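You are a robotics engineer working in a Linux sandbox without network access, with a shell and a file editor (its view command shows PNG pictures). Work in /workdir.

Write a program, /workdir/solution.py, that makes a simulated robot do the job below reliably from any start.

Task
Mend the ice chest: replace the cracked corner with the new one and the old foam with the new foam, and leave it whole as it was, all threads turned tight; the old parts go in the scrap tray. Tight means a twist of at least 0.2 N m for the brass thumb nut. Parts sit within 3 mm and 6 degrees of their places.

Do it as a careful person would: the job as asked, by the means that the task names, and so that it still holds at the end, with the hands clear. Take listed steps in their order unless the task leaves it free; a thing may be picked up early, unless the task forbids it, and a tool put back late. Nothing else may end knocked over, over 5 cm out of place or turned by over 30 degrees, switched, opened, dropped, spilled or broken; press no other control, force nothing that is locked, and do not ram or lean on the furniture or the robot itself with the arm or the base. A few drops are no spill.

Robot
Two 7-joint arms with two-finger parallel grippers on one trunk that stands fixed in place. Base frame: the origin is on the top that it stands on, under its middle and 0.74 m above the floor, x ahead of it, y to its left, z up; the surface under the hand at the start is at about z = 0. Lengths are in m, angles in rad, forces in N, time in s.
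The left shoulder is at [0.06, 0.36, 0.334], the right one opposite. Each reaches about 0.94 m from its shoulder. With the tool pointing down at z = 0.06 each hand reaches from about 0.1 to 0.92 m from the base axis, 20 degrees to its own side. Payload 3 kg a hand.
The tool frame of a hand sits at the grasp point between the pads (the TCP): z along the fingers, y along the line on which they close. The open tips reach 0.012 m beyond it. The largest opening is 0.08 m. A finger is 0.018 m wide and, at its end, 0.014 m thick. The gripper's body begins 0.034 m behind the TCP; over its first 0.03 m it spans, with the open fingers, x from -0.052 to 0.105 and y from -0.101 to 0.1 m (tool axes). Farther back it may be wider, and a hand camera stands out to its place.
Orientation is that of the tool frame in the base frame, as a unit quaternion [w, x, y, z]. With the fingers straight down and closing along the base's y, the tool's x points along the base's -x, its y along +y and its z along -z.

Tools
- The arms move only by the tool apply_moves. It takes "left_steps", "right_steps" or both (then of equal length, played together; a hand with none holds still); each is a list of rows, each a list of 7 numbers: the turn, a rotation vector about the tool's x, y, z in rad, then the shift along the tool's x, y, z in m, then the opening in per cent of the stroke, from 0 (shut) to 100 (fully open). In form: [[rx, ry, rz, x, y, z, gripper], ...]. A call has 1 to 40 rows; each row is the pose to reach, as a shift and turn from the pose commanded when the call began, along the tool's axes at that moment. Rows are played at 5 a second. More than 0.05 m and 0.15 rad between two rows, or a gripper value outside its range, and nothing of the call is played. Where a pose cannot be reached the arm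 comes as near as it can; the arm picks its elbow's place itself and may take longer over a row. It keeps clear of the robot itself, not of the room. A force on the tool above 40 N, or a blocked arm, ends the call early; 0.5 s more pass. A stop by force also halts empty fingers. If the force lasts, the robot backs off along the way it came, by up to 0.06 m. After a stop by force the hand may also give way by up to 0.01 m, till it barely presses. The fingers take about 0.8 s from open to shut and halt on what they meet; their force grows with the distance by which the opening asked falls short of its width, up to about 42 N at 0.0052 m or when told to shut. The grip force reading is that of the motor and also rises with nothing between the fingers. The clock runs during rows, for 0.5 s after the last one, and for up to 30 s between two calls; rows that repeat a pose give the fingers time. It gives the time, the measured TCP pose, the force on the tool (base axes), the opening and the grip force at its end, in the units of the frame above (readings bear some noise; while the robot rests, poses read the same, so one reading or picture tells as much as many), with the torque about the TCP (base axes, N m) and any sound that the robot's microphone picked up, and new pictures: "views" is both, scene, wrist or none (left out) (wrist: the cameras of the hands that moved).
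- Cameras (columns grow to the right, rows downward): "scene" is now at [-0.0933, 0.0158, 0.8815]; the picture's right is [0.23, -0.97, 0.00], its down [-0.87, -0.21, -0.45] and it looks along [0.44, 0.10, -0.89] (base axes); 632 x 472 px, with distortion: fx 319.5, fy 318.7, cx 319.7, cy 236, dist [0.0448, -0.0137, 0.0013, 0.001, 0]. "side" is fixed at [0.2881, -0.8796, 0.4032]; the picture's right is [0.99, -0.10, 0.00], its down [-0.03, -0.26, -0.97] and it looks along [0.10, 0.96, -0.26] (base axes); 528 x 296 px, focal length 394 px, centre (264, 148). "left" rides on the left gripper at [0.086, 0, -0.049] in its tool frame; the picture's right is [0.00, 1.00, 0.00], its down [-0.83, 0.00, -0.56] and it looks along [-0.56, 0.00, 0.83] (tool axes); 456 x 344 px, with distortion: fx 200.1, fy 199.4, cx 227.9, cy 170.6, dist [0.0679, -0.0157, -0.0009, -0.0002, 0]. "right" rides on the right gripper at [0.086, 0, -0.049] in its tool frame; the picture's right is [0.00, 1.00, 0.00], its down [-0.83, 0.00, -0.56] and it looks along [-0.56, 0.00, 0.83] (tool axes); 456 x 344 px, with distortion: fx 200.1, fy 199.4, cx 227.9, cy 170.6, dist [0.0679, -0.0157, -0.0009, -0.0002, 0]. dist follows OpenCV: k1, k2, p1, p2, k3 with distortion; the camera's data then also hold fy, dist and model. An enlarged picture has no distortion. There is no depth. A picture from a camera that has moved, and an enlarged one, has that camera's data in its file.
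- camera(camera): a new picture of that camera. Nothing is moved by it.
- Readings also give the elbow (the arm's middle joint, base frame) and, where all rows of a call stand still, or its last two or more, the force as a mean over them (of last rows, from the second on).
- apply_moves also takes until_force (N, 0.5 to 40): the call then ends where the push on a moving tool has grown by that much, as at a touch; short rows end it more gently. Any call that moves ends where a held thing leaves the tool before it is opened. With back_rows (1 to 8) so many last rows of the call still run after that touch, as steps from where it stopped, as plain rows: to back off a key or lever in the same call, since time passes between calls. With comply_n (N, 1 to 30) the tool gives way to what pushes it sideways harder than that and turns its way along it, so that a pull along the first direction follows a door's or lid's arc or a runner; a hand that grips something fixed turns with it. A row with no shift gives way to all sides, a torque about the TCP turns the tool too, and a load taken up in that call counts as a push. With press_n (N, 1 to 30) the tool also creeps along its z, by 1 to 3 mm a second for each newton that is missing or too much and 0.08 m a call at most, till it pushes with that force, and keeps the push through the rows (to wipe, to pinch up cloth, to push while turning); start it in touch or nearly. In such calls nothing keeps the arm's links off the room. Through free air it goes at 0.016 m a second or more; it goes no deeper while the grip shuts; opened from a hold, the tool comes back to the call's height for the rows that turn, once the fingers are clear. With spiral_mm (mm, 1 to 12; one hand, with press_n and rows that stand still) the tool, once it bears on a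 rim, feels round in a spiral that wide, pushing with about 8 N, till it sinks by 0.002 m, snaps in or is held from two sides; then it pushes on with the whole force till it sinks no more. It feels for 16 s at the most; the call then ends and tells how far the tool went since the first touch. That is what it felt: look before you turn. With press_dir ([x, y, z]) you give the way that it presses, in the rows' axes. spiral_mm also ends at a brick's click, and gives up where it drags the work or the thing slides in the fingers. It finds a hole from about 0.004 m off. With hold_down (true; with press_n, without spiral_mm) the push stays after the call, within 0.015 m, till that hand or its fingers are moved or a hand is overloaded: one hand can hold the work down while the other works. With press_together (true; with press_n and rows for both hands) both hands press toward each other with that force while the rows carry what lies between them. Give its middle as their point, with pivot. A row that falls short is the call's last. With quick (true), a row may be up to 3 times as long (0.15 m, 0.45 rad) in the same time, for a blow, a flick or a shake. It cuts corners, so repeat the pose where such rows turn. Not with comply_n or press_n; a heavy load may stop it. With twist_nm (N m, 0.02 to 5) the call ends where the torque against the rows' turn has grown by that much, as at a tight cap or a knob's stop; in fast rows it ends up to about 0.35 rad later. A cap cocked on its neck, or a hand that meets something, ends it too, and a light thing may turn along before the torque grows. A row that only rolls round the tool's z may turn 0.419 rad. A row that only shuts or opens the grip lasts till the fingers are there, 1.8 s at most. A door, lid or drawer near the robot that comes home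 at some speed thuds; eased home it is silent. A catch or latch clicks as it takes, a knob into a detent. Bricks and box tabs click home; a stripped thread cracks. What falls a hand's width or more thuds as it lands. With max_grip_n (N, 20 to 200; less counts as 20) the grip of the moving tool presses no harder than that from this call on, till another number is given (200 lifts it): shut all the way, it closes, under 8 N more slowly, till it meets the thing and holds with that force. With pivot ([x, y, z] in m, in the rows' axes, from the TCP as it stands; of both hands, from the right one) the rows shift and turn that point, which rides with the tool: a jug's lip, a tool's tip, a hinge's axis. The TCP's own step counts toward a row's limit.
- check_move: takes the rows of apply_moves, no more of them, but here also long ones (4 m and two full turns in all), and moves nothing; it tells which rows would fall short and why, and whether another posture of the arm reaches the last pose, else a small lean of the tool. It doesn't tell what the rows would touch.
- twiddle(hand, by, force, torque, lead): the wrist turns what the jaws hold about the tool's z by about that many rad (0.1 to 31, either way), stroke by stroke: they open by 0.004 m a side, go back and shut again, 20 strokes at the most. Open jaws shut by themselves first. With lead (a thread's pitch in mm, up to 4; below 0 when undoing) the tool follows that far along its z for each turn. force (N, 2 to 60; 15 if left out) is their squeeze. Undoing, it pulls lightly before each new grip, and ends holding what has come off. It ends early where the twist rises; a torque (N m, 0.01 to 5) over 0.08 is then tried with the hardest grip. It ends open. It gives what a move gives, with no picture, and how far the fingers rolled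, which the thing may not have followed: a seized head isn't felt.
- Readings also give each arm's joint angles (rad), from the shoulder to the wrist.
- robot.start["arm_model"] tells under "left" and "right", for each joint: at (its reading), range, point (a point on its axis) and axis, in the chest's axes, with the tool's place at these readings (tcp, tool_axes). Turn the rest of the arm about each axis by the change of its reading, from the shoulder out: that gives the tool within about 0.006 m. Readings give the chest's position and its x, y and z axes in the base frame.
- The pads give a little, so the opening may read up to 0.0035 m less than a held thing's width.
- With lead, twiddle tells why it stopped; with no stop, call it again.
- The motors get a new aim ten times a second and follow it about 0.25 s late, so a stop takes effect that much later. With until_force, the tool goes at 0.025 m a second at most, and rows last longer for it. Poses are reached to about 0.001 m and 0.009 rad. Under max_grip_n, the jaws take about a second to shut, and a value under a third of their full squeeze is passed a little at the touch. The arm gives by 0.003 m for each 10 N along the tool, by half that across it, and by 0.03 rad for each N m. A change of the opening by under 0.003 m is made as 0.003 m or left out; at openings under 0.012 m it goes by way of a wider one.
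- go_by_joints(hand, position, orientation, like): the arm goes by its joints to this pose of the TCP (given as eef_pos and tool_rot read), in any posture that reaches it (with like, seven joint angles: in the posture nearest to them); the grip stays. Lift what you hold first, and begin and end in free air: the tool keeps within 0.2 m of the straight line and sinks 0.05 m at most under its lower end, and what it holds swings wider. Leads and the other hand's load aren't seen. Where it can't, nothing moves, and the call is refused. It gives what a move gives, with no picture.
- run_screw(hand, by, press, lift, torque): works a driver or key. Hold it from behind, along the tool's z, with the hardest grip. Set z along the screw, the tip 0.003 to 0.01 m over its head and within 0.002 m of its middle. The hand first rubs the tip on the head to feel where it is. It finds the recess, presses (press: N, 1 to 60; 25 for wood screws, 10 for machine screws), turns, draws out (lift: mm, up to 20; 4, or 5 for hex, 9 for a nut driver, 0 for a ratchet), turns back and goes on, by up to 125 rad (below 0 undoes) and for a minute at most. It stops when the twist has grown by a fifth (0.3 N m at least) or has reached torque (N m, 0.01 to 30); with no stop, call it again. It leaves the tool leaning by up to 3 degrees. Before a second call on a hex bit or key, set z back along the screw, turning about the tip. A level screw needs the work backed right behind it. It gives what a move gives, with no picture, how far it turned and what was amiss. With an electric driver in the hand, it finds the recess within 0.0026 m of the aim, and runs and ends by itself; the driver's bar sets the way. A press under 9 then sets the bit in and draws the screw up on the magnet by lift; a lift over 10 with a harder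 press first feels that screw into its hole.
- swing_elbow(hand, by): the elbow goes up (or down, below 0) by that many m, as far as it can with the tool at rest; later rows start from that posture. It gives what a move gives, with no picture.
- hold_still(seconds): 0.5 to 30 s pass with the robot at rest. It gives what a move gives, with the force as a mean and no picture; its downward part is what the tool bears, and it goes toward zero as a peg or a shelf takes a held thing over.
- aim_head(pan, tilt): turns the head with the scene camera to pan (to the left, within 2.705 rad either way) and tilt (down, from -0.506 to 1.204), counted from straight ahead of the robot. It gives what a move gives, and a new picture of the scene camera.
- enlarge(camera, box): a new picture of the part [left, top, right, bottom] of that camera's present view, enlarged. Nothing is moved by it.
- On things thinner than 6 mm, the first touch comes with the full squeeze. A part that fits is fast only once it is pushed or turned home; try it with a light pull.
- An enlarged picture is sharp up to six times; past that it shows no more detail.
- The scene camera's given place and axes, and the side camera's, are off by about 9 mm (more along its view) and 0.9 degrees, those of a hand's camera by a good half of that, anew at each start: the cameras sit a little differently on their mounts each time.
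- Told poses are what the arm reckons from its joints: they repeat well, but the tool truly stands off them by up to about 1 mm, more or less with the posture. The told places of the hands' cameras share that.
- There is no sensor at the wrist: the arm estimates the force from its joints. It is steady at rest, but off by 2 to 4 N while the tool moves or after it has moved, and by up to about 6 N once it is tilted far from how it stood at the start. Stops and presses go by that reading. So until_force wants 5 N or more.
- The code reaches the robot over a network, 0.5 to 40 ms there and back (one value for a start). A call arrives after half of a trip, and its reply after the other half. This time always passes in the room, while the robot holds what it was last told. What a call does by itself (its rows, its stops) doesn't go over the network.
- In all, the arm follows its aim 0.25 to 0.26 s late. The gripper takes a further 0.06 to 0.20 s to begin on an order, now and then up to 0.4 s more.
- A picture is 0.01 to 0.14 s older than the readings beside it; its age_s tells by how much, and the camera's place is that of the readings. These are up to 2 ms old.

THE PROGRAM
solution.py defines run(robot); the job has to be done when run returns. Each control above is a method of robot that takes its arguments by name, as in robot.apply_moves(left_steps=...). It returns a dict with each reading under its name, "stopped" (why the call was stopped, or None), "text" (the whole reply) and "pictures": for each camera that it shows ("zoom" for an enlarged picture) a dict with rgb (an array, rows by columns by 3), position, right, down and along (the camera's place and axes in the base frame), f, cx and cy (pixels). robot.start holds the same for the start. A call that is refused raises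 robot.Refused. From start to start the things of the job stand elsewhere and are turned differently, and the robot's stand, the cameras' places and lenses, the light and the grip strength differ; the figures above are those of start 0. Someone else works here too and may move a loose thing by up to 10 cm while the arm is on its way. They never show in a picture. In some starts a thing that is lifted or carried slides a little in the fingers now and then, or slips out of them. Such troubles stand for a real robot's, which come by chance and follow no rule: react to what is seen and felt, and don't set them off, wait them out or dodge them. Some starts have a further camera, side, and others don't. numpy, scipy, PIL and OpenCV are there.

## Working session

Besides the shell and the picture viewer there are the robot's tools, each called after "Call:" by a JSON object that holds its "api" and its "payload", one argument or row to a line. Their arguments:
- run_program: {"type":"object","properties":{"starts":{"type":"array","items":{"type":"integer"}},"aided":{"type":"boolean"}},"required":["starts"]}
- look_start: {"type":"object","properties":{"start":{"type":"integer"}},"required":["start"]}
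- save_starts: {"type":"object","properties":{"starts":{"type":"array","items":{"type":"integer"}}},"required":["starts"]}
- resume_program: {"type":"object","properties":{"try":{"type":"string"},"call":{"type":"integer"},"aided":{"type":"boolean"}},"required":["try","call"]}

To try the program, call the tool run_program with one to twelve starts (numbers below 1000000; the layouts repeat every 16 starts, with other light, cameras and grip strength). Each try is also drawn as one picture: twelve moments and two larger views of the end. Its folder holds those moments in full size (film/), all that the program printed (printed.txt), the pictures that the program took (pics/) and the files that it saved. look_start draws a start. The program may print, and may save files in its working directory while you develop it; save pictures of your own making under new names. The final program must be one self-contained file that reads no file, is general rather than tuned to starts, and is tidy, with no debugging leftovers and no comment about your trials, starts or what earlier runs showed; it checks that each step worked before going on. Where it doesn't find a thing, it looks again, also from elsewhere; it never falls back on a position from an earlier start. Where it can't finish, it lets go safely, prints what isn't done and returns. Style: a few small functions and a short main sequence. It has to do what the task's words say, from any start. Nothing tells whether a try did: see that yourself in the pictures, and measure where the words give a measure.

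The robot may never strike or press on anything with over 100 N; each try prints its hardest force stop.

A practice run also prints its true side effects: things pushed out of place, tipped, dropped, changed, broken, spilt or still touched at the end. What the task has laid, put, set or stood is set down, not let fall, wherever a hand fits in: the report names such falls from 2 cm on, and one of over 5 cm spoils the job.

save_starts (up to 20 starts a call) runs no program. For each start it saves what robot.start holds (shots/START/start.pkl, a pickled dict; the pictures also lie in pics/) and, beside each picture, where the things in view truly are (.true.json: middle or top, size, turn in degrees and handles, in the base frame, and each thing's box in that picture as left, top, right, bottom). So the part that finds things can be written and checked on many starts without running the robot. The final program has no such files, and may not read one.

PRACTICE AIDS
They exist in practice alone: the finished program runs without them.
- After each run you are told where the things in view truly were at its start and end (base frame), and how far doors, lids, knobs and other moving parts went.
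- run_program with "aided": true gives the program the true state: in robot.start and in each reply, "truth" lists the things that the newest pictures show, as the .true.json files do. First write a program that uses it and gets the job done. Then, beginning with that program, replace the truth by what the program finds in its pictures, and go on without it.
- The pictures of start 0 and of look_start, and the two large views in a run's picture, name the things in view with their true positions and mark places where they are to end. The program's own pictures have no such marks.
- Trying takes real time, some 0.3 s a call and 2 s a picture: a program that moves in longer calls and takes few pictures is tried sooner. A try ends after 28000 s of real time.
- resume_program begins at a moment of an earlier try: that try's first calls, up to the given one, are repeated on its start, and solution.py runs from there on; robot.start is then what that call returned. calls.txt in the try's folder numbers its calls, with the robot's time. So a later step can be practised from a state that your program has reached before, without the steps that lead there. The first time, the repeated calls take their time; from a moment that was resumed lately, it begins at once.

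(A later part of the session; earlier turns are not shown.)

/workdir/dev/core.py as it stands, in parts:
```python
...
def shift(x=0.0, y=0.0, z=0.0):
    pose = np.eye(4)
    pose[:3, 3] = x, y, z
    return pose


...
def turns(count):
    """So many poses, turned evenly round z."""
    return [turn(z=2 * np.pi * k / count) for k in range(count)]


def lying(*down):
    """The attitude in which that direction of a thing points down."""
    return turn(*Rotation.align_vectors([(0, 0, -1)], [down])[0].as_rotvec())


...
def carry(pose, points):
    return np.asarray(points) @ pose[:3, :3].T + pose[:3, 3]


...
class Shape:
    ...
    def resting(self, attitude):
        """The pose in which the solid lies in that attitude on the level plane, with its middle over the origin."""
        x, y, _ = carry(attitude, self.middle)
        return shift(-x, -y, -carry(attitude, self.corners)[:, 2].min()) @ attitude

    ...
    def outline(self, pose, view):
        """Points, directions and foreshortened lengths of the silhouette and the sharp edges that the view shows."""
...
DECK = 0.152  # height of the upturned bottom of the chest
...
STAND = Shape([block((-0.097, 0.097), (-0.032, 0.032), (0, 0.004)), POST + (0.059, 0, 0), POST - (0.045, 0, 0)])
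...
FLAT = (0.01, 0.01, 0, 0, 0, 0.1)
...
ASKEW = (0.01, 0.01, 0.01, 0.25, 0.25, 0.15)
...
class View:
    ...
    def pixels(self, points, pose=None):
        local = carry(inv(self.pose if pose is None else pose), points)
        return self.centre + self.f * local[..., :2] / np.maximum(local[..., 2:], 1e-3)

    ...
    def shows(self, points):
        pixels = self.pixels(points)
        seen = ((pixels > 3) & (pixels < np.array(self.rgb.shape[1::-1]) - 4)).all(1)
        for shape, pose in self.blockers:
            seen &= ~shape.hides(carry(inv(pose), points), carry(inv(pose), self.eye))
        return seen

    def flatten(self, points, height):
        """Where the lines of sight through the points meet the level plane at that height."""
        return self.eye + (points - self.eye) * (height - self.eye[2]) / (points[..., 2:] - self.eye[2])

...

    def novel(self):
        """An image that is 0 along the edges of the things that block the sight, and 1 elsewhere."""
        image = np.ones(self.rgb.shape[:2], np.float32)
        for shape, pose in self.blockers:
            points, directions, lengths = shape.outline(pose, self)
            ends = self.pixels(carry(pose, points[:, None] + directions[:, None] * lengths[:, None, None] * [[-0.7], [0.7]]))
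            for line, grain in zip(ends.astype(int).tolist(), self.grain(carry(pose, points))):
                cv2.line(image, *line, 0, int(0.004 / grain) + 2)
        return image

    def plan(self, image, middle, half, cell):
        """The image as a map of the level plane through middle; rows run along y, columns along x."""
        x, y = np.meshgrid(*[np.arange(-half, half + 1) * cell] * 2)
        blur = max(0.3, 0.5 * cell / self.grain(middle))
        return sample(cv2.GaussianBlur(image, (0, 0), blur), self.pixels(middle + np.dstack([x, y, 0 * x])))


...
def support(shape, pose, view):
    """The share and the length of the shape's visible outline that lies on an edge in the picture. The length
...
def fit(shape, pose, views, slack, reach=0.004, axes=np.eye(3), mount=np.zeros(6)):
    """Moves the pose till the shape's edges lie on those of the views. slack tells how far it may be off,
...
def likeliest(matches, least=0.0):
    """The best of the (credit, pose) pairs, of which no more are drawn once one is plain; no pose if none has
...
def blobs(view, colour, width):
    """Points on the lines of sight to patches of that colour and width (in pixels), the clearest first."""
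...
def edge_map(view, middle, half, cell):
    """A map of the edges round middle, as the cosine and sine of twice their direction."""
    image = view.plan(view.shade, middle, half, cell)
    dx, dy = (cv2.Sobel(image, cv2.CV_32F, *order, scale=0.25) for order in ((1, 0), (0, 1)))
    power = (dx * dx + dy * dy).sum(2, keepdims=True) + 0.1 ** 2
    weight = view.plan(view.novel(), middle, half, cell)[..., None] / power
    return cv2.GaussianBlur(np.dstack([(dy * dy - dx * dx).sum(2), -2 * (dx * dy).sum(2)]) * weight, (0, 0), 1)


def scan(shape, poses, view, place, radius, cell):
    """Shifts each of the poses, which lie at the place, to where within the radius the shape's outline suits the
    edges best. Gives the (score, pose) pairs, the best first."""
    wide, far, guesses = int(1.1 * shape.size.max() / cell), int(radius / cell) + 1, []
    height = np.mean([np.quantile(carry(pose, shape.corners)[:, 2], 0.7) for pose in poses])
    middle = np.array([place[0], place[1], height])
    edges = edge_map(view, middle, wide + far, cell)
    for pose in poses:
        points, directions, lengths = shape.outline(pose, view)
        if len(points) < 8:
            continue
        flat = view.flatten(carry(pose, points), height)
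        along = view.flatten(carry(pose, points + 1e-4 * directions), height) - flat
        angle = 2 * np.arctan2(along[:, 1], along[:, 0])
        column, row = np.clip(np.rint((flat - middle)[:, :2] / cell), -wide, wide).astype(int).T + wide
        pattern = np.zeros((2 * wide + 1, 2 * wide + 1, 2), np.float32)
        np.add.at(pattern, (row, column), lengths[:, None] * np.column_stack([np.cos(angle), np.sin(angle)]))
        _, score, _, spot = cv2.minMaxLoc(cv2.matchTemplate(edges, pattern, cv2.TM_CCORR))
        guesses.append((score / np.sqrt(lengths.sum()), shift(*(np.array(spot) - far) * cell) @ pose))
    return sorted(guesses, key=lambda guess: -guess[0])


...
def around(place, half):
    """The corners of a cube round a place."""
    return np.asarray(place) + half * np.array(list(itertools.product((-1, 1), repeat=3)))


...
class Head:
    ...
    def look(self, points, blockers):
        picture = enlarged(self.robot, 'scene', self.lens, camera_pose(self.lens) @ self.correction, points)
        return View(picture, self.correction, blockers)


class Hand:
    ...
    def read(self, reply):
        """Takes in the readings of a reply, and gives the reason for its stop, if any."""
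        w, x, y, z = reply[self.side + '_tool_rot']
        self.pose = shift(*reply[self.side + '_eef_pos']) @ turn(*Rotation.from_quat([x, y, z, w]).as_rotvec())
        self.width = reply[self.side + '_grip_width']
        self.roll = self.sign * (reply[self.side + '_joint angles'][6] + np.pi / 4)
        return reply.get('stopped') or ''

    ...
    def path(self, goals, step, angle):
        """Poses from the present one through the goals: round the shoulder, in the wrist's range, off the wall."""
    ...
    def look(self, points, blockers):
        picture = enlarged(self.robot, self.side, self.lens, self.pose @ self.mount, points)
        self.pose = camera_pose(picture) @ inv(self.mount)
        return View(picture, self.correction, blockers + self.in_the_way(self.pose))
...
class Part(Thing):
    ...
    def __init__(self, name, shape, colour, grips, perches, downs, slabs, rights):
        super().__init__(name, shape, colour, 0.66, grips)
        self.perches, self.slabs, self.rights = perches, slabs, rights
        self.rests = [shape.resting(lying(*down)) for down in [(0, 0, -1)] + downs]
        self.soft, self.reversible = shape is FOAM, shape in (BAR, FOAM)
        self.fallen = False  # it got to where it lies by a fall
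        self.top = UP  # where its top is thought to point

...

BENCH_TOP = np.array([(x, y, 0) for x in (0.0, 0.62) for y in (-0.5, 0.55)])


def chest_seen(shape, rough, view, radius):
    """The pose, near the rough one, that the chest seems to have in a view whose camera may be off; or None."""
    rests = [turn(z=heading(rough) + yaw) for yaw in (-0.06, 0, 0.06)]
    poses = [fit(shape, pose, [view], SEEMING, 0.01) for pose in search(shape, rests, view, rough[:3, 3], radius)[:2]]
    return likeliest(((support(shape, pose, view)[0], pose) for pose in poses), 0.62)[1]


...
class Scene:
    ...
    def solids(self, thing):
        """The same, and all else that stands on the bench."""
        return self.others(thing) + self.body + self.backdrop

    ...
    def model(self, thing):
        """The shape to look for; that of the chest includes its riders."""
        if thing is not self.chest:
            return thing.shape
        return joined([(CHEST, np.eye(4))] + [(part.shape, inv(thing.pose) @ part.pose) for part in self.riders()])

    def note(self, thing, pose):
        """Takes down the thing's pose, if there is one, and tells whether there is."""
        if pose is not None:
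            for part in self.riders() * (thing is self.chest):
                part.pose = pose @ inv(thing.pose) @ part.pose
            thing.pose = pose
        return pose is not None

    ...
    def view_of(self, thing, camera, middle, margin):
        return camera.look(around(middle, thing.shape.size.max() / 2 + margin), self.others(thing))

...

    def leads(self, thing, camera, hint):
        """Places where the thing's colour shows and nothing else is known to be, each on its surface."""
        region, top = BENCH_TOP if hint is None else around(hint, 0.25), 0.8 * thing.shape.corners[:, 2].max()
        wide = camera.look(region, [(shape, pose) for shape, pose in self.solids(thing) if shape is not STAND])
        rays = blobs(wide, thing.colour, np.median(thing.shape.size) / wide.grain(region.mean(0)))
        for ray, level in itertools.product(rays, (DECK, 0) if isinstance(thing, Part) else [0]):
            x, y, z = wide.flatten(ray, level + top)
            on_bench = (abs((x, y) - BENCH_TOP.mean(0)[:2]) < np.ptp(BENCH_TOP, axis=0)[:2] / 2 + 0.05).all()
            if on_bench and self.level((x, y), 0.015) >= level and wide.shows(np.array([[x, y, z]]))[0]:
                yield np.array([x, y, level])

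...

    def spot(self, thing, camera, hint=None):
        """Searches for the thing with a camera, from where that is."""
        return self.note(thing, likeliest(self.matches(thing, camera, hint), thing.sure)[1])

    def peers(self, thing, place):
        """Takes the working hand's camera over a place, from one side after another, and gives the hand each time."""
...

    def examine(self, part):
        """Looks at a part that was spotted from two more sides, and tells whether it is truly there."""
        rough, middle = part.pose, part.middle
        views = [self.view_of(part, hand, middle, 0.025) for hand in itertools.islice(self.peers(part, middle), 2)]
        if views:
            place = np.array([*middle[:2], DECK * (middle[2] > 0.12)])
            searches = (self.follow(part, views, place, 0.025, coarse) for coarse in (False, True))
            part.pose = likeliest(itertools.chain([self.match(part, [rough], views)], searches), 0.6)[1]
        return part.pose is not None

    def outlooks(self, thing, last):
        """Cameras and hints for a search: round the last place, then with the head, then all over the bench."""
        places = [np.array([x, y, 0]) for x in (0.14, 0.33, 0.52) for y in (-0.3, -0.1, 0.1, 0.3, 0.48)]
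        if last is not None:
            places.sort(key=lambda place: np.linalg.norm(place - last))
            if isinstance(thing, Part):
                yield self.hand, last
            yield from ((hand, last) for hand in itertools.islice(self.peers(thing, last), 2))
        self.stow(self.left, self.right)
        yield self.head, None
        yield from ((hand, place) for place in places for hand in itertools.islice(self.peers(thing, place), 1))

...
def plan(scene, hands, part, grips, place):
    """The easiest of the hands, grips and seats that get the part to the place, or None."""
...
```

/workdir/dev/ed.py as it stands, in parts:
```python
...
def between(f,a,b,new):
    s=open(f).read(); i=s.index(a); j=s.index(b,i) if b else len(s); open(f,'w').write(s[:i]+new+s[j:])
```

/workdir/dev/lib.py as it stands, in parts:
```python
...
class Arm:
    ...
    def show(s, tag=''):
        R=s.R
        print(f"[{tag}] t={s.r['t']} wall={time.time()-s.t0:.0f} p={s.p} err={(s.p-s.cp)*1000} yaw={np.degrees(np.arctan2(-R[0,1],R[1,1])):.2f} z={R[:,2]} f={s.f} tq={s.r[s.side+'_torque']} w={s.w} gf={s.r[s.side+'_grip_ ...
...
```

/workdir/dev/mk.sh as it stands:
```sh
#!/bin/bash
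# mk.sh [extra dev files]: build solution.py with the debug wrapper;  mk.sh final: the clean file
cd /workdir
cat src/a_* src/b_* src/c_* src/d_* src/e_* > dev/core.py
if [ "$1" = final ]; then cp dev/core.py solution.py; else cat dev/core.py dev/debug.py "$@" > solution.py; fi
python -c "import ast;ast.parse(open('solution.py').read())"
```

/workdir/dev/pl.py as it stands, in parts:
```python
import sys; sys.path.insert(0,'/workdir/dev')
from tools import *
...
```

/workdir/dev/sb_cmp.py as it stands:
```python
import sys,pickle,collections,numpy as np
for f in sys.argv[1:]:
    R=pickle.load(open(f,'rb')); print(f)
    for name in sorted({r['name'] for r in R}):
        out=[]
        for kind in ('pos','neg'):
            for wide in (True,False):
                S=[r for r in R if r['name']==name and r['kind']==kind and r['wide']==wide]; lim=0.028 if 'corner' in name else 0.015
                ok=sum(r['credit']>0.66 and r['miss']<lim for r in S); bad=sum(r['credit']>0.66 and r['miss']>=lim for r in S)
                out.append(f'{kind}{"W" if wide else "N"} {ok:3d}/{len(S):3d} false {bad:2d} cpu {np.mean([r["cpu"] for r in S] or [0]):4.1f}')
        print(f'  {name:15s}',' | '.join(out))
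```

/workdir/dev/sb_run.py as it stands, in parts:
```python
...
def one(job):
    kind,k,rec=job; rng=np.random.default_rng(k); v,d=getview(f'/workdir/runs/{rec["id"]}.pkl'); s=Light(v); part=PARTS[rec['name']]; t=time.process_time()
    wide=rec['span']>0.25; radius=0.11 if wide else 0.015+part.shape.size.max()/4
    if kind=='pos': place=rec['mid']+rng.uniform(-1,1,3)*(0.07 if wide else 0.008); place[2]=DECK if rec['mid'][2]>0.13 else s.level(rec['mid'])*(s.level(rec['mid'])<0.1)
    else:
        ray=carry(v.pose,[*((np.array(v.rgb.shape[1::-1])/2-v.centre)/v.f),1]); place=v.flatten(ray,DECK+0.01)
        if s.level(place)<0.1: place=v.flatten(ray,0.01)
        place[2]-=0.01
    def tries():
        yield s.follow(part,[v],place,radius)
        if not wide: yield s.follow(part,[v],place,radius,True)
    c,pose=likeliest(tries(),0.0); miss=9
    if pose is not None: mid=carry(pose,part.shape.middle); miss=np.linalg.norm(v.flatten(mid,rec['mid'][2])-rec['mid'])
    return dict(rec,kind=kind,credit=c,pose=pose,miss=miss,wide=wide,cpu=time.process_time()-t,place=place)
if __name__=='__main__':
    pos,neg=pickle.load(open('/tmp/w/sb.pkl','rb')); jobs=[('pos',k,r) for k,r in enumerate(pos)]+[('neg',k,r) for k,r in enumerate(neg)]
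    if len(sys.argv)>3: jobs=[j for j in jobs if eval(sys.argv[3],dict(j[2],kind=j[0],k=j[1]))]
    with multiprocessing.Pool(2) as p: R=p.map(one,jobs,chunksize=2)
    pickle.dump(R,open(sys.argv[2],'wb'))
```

View /tmp/a.png

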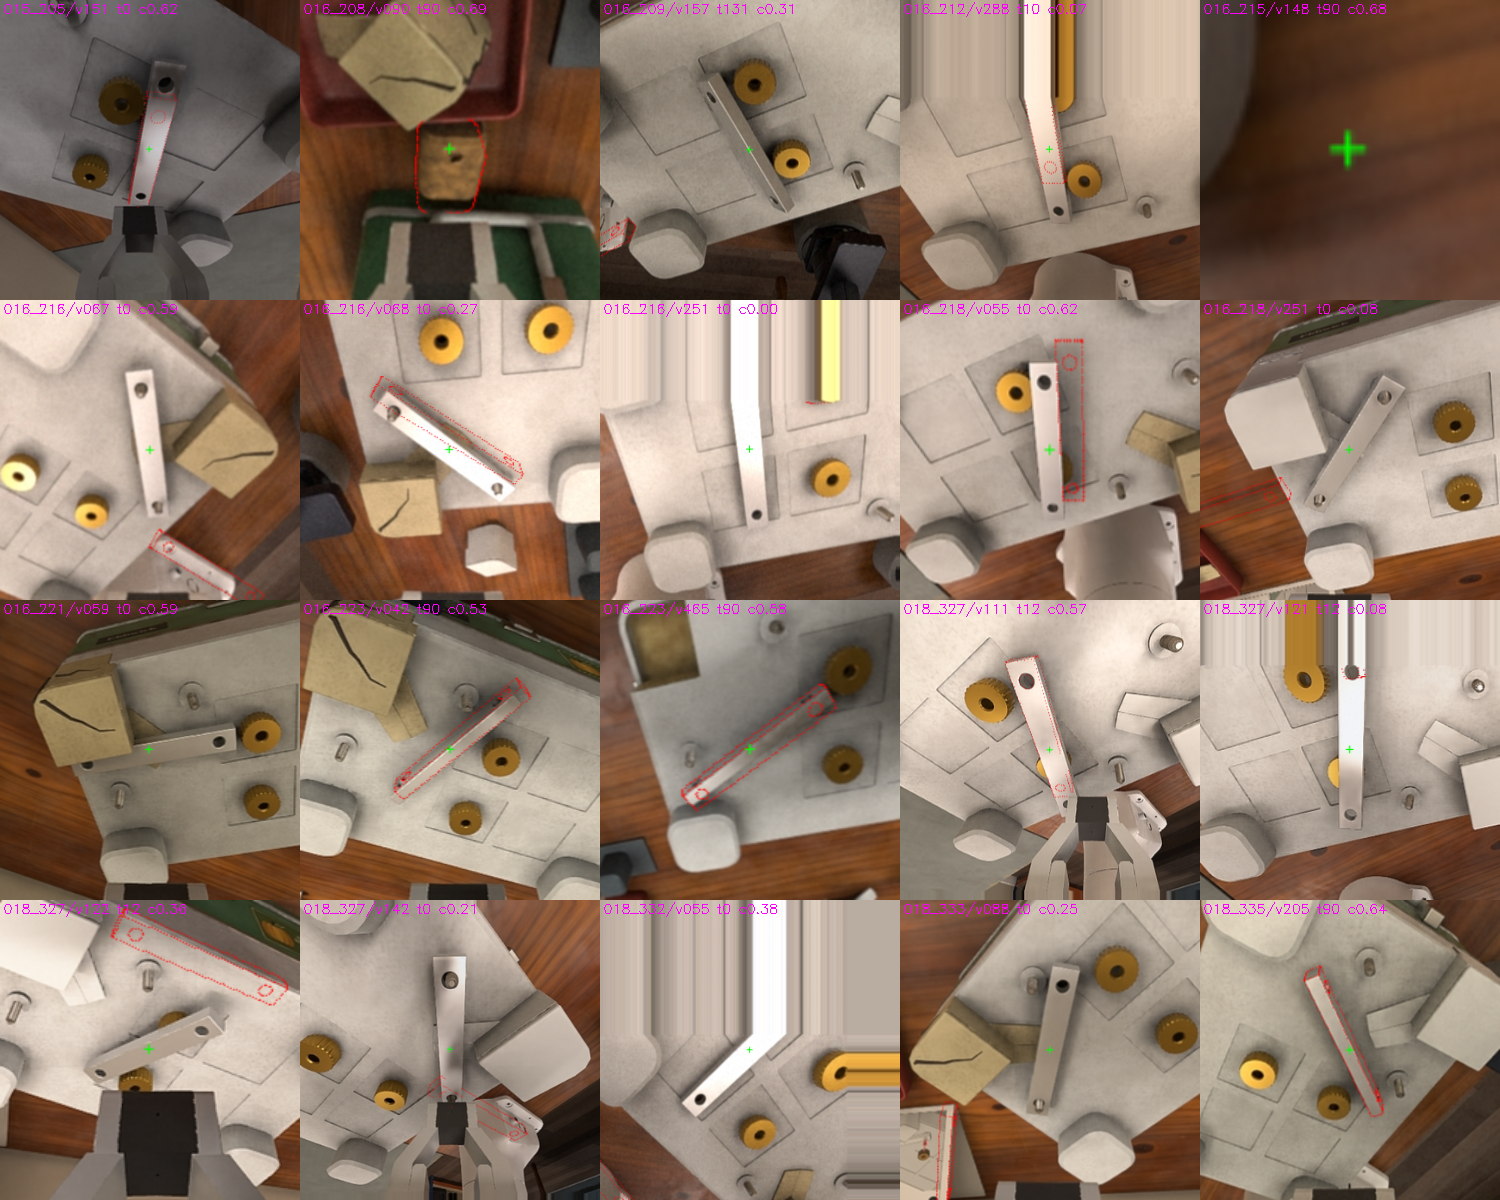

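```bash
cd /workdir; cat > /tmp/w/e43.py <<'EOF'
import sys; sys.path.insert(0,'/workdir/dev'); from ed import *
between(C,'    def novel(self):','    def plan(self','''    def unexplained(self):
        """An image that is 0 along the edges of the things that block the sight, and 1 elsewhere."""
        image = np.ones(self.rgb.shape[:2], np.float32)
        for shape, pose in self.blockers:
            points, directions, lengths = shape.outline(pose, self)
            ends = [self.pixels(carry(pose, points + way * directions * lengths[:, None])) for way in (-0.7, 0.7)]
            for a, b, grain in zip(*np.int32(ends).tolist(), self.grain(carry(pose, points))):
                cv2.line(image, a, b, 0, int(0.004 / grain) + 2)
        return image

''')
sub(C,'view.novel()','view.unexplained()')
sub(C,'''    """A map of the edges round middle, as the cosine and sine of twice their direction."""''','''    """A map of the unexplained edges round middle, as the cosine and sine of twice their direction."""''')
between(C,'def scan(',None,'''def scan(shape, rests, view, place, radius, cell):
    """For each way to lie (rests), the pose within radius of place at which the shape's outline suits the edges
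    best, to within a cell; the best of them come first."""
    wide, far, guesses = int(1.1 * shape.size.max() / cell), int(radius / cell) + 1, []
    height = np.mean([np.quantile(carry(rest, shape.corners)[:, 2], 0.7) for rest in rests])
    middle = np.array([place[0], place[1], height])
    edges = edge_map(view, middle, wide + far, cell)
    for pose in shift(place[0], place[1]) @ rests:
        points, directions, lengths = shape.outline(pose, view)
        if len(points) < 8:
            continue
        flat = view.flatten(carry(pose, points), height)
        along = view.flatten(carry(pose, points + 1e-4 * directions), height) - flat
        angle = 2 * np.arctan2(along[:, 1], along[:, 0])
        column, row = np.clip(np.rint((flat - middle)[:, :2] / cell), -wide, wide).astype(int).T + wide
        pattern = np.zeros((2 * wide + 1, 2 * wide + 1, 2), np.float32)
        np.add.at(pattern, (row, column), lengths[:, None] * np.column_stack([np.cos(angle), np.sin(angle)]))
        _, score, _, spot = cv2.minMaxLoc(cv2.matchTemplate(edges, pattern, cv2.TM_CCORR))
        guesses.append((score / np.sqrt(lengths.sum()), shift(*(np.array(spot) - far) * cell) @ pose))
    return [pose for _, pose in sorted(guesses, key=lambda guess: -guess[0])]


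def search(shape, rests, view, place, radius, coarse=False):
    """Likely poses, the best first, for the shape within radius of place and lying in one of the poses rests,
    or only roughly so if the search is coarse."""
    cells, tried, slack = (35, 24, ASKEW) if coarse else (70, 6, FLAT)
    cell = shape.size.max() / cells
    guesses = scan(shape, rests, view, place, radius, cell)
    poses = [fit(shape, guess, [view], slack, 3 * cell) for guess in guesses[:tried]]
    return sorted(poses, key=lambda pose: -np.prod(support(shape, pose, view)))


''')
between(E,'    def leads(self','    def spot(self','''    def colour_leads(self, thing, camera, hint):
        """Places where the thing's colour shows and nothing else is known to be, each on its surface."""
        region, top = BENCH_TOP if hint is None else around(hint, 0.25), 0.8 * thing.shape.corners[:, 2].max()
        wide = camera.look(region, [(shape, pose) for shape, pose in self.solids(thing) if shape is not STAND])
        rays = blobs(wide, thing.colour, np.median(thing.shape.size) / wide.grain(region.mean(0)))
        for ray, level in itertools.product(rays, (DECK, 0) if isinstance(thing, Part) else [0]):
            x, y, z = wide.flatten(ray, level + top)
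            on_bench = (abs((x, y) - BENCH_TOP.mean(0)[:2]) < np.ptp(BENCH_TOP, axis=0)[:2] / 2 + 0.05).all()
            if on_bench and self.level((x, y), 0.015) >= level and wide.shows(np.array([[x, y, z]]))[0]:
                yield np.array([x, y, level])

    def edge_leads(self, thing, camera, hint):
        """Places round the hint, on the same surface, where edges like the thing's show."""
        view, cell = self.view_of(thing, camera, hint, 0.11), max(thing.shape.size.max() / 70, 0.0014)
        for pose in scan(self.model(thing), spun(thing.rests, 47, hint[2]), view, hint, 0.11, cell):
            x, y, _ = carry(pose, thing.shape.middle)
            if self.level((x, y), 0.015) >= hint[2]:
                yield np.array([x, y, hint[2]])

    def follow(self, thing, views, place, radius, rests, coarse=False):
        """The best match for the thing within the radius of a place, lying as in one of the rests."""
        guesses = [pose for view in views for pose in search(self.model(thing), rests, view, place, radius, coarse)[:2]]
        return self.match(thing, guesses, views)

    def matches(self, thing, camera, hint):
        """Matches for the thing in what a camera sees from where it is: at rest, then for a part lying anyhow."""
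        radius, looks = 0.015 + thing.shape.size.max() / 4, []
        sources = [(self.edge_leads, 4)] * (hint is not None) + [(self.colour_leads, 8)]
        for leads, count in sources:
            fresh = (place for place in leads(thing, camera, hint)
                     if all(np.linalg.norm(place - other) > 0.015 for _, _, other in looks))
            for place in itertools.islice(fresh, count):
                views = [self.view_of(thing, camera, place + (0, 0, thing.shape.size[2] / 2), radius)]
                match = self.follow(thing, views, place, radius, spun(thing.rests, 47, place[2]))
                looks.append((match[0], views, place))
                yield match
        for _, views, place in sorted(looks, key=lambda look: -look[0])[:3 * isinstance(thing, Part)]:
            yield self.follow(thing, views, place, radius, spun(thing.tumbles, 23, place[2]), coarse=True)

''')
between(E,'    def examine(self','    def outlooks(self','''    def examine(self, part):
        """Looks at a part that was spotted from two more sides, and tells whether it is truly there."""
        rough, (x, y, z), part.pose = part.pose, part.middle, None
        views = [self.view_of(part, hand, (x, y, z), 0.025)
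                 for hand in itertools.islice(self.peers(part, np.array([x, y, z])), 2)]
        level = DECK * (z > 0.12)
        sweeps = [([shift(-x, -y, lift) @ rough for lift in (-0.008, 0, 0.008)], True),
                  (spun(part.rests, 47, level), False), (spun(part.tumbles, 23, level), True)]
        searches = (self.follow(part, views, (x, y), 0.025, *sweep) for sweep in sweeps)
        return bool(views) and self.note(part, likeliest(searches, 0.6)[1])

''')
sub(E,'''def chest_seen(''','''def spun(rests, count, level):
    """The rests at that level, each in so many headings."""
    return [shift(z=level) @ yaw @ rest for rest in rests for yaw in turns(count)]


def chest_seen(''')
sub(E,'''        self.soft, self.reversible =''','''        self.tumbles = [shape.resting(lying(*down)) for down in directions(80)]
        self.soft, self.reversible =''')
sub(E,'for x in (0.0, 0.62) for y in','for x in (0.0, 0.7) for y in')
EOF
python /tmp/w/e43.py && dev/mk.sh && cp dev/core.py /tmp/w/core_e.py
python - <<'EOF'
s=open('/workdir/dev/sb_run.py').read()
a=s.index('    def tries():'); b=s.index('    c,pose=likeliest')
s=s[:a]+'''    got=[]
    def tries():
        if not hasattr(core,'spun'):
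            yield s.follow(part,[v],place,radius)
            if not wide: yield s.follow(part,[v],place,radius,True)
        elif wide:
            cam=type('C',(),dict(look=lambda self,*a: v))()
            s.colour_leads=lambda *a: []
            yield from s.matches(part,cam,place)
        else:
            yield s.follow(part,[v],place,radius,spun(part.rests,47,place[2]))
            yield s.follow(part,[v],place,radius,spun(part.tumbles,23,place[2]),True)
    _tries=tries
    def tries():
        for m in _tries(): got.append(round(m[0],2)); yield m
'''+s[b:].replace('place=place)','place=place,got=got)')
open('/workdir/dev/sb_run.py','w').write(s)
EOF
(python dev/sb_run.py /tmp/w/core_e.py /tmp/w/re_n.pkl "span<=0.25 and (kind=='pos' and (k%3==0 or 'nut' not in name) or kind=='neg' and k%3==0 or 'bar' in name)"; python dev/sb_run.py /tmp/w/core_a.py /tmp/w/ra_n.pkl "span<=0.25 and (kind=='pos' and (k%3==0 or 'nut' not in name) or kind=='neg' and k%3==0 or 'bar' in name)"; python dev/sb_cmp.py /tmp/w/r[ae]_n.pkl ) > /tmp/w/out1.txt 2>&1 &
sleep 20; cat /tmp/w/out1.txt
```

```text
(no output)
```

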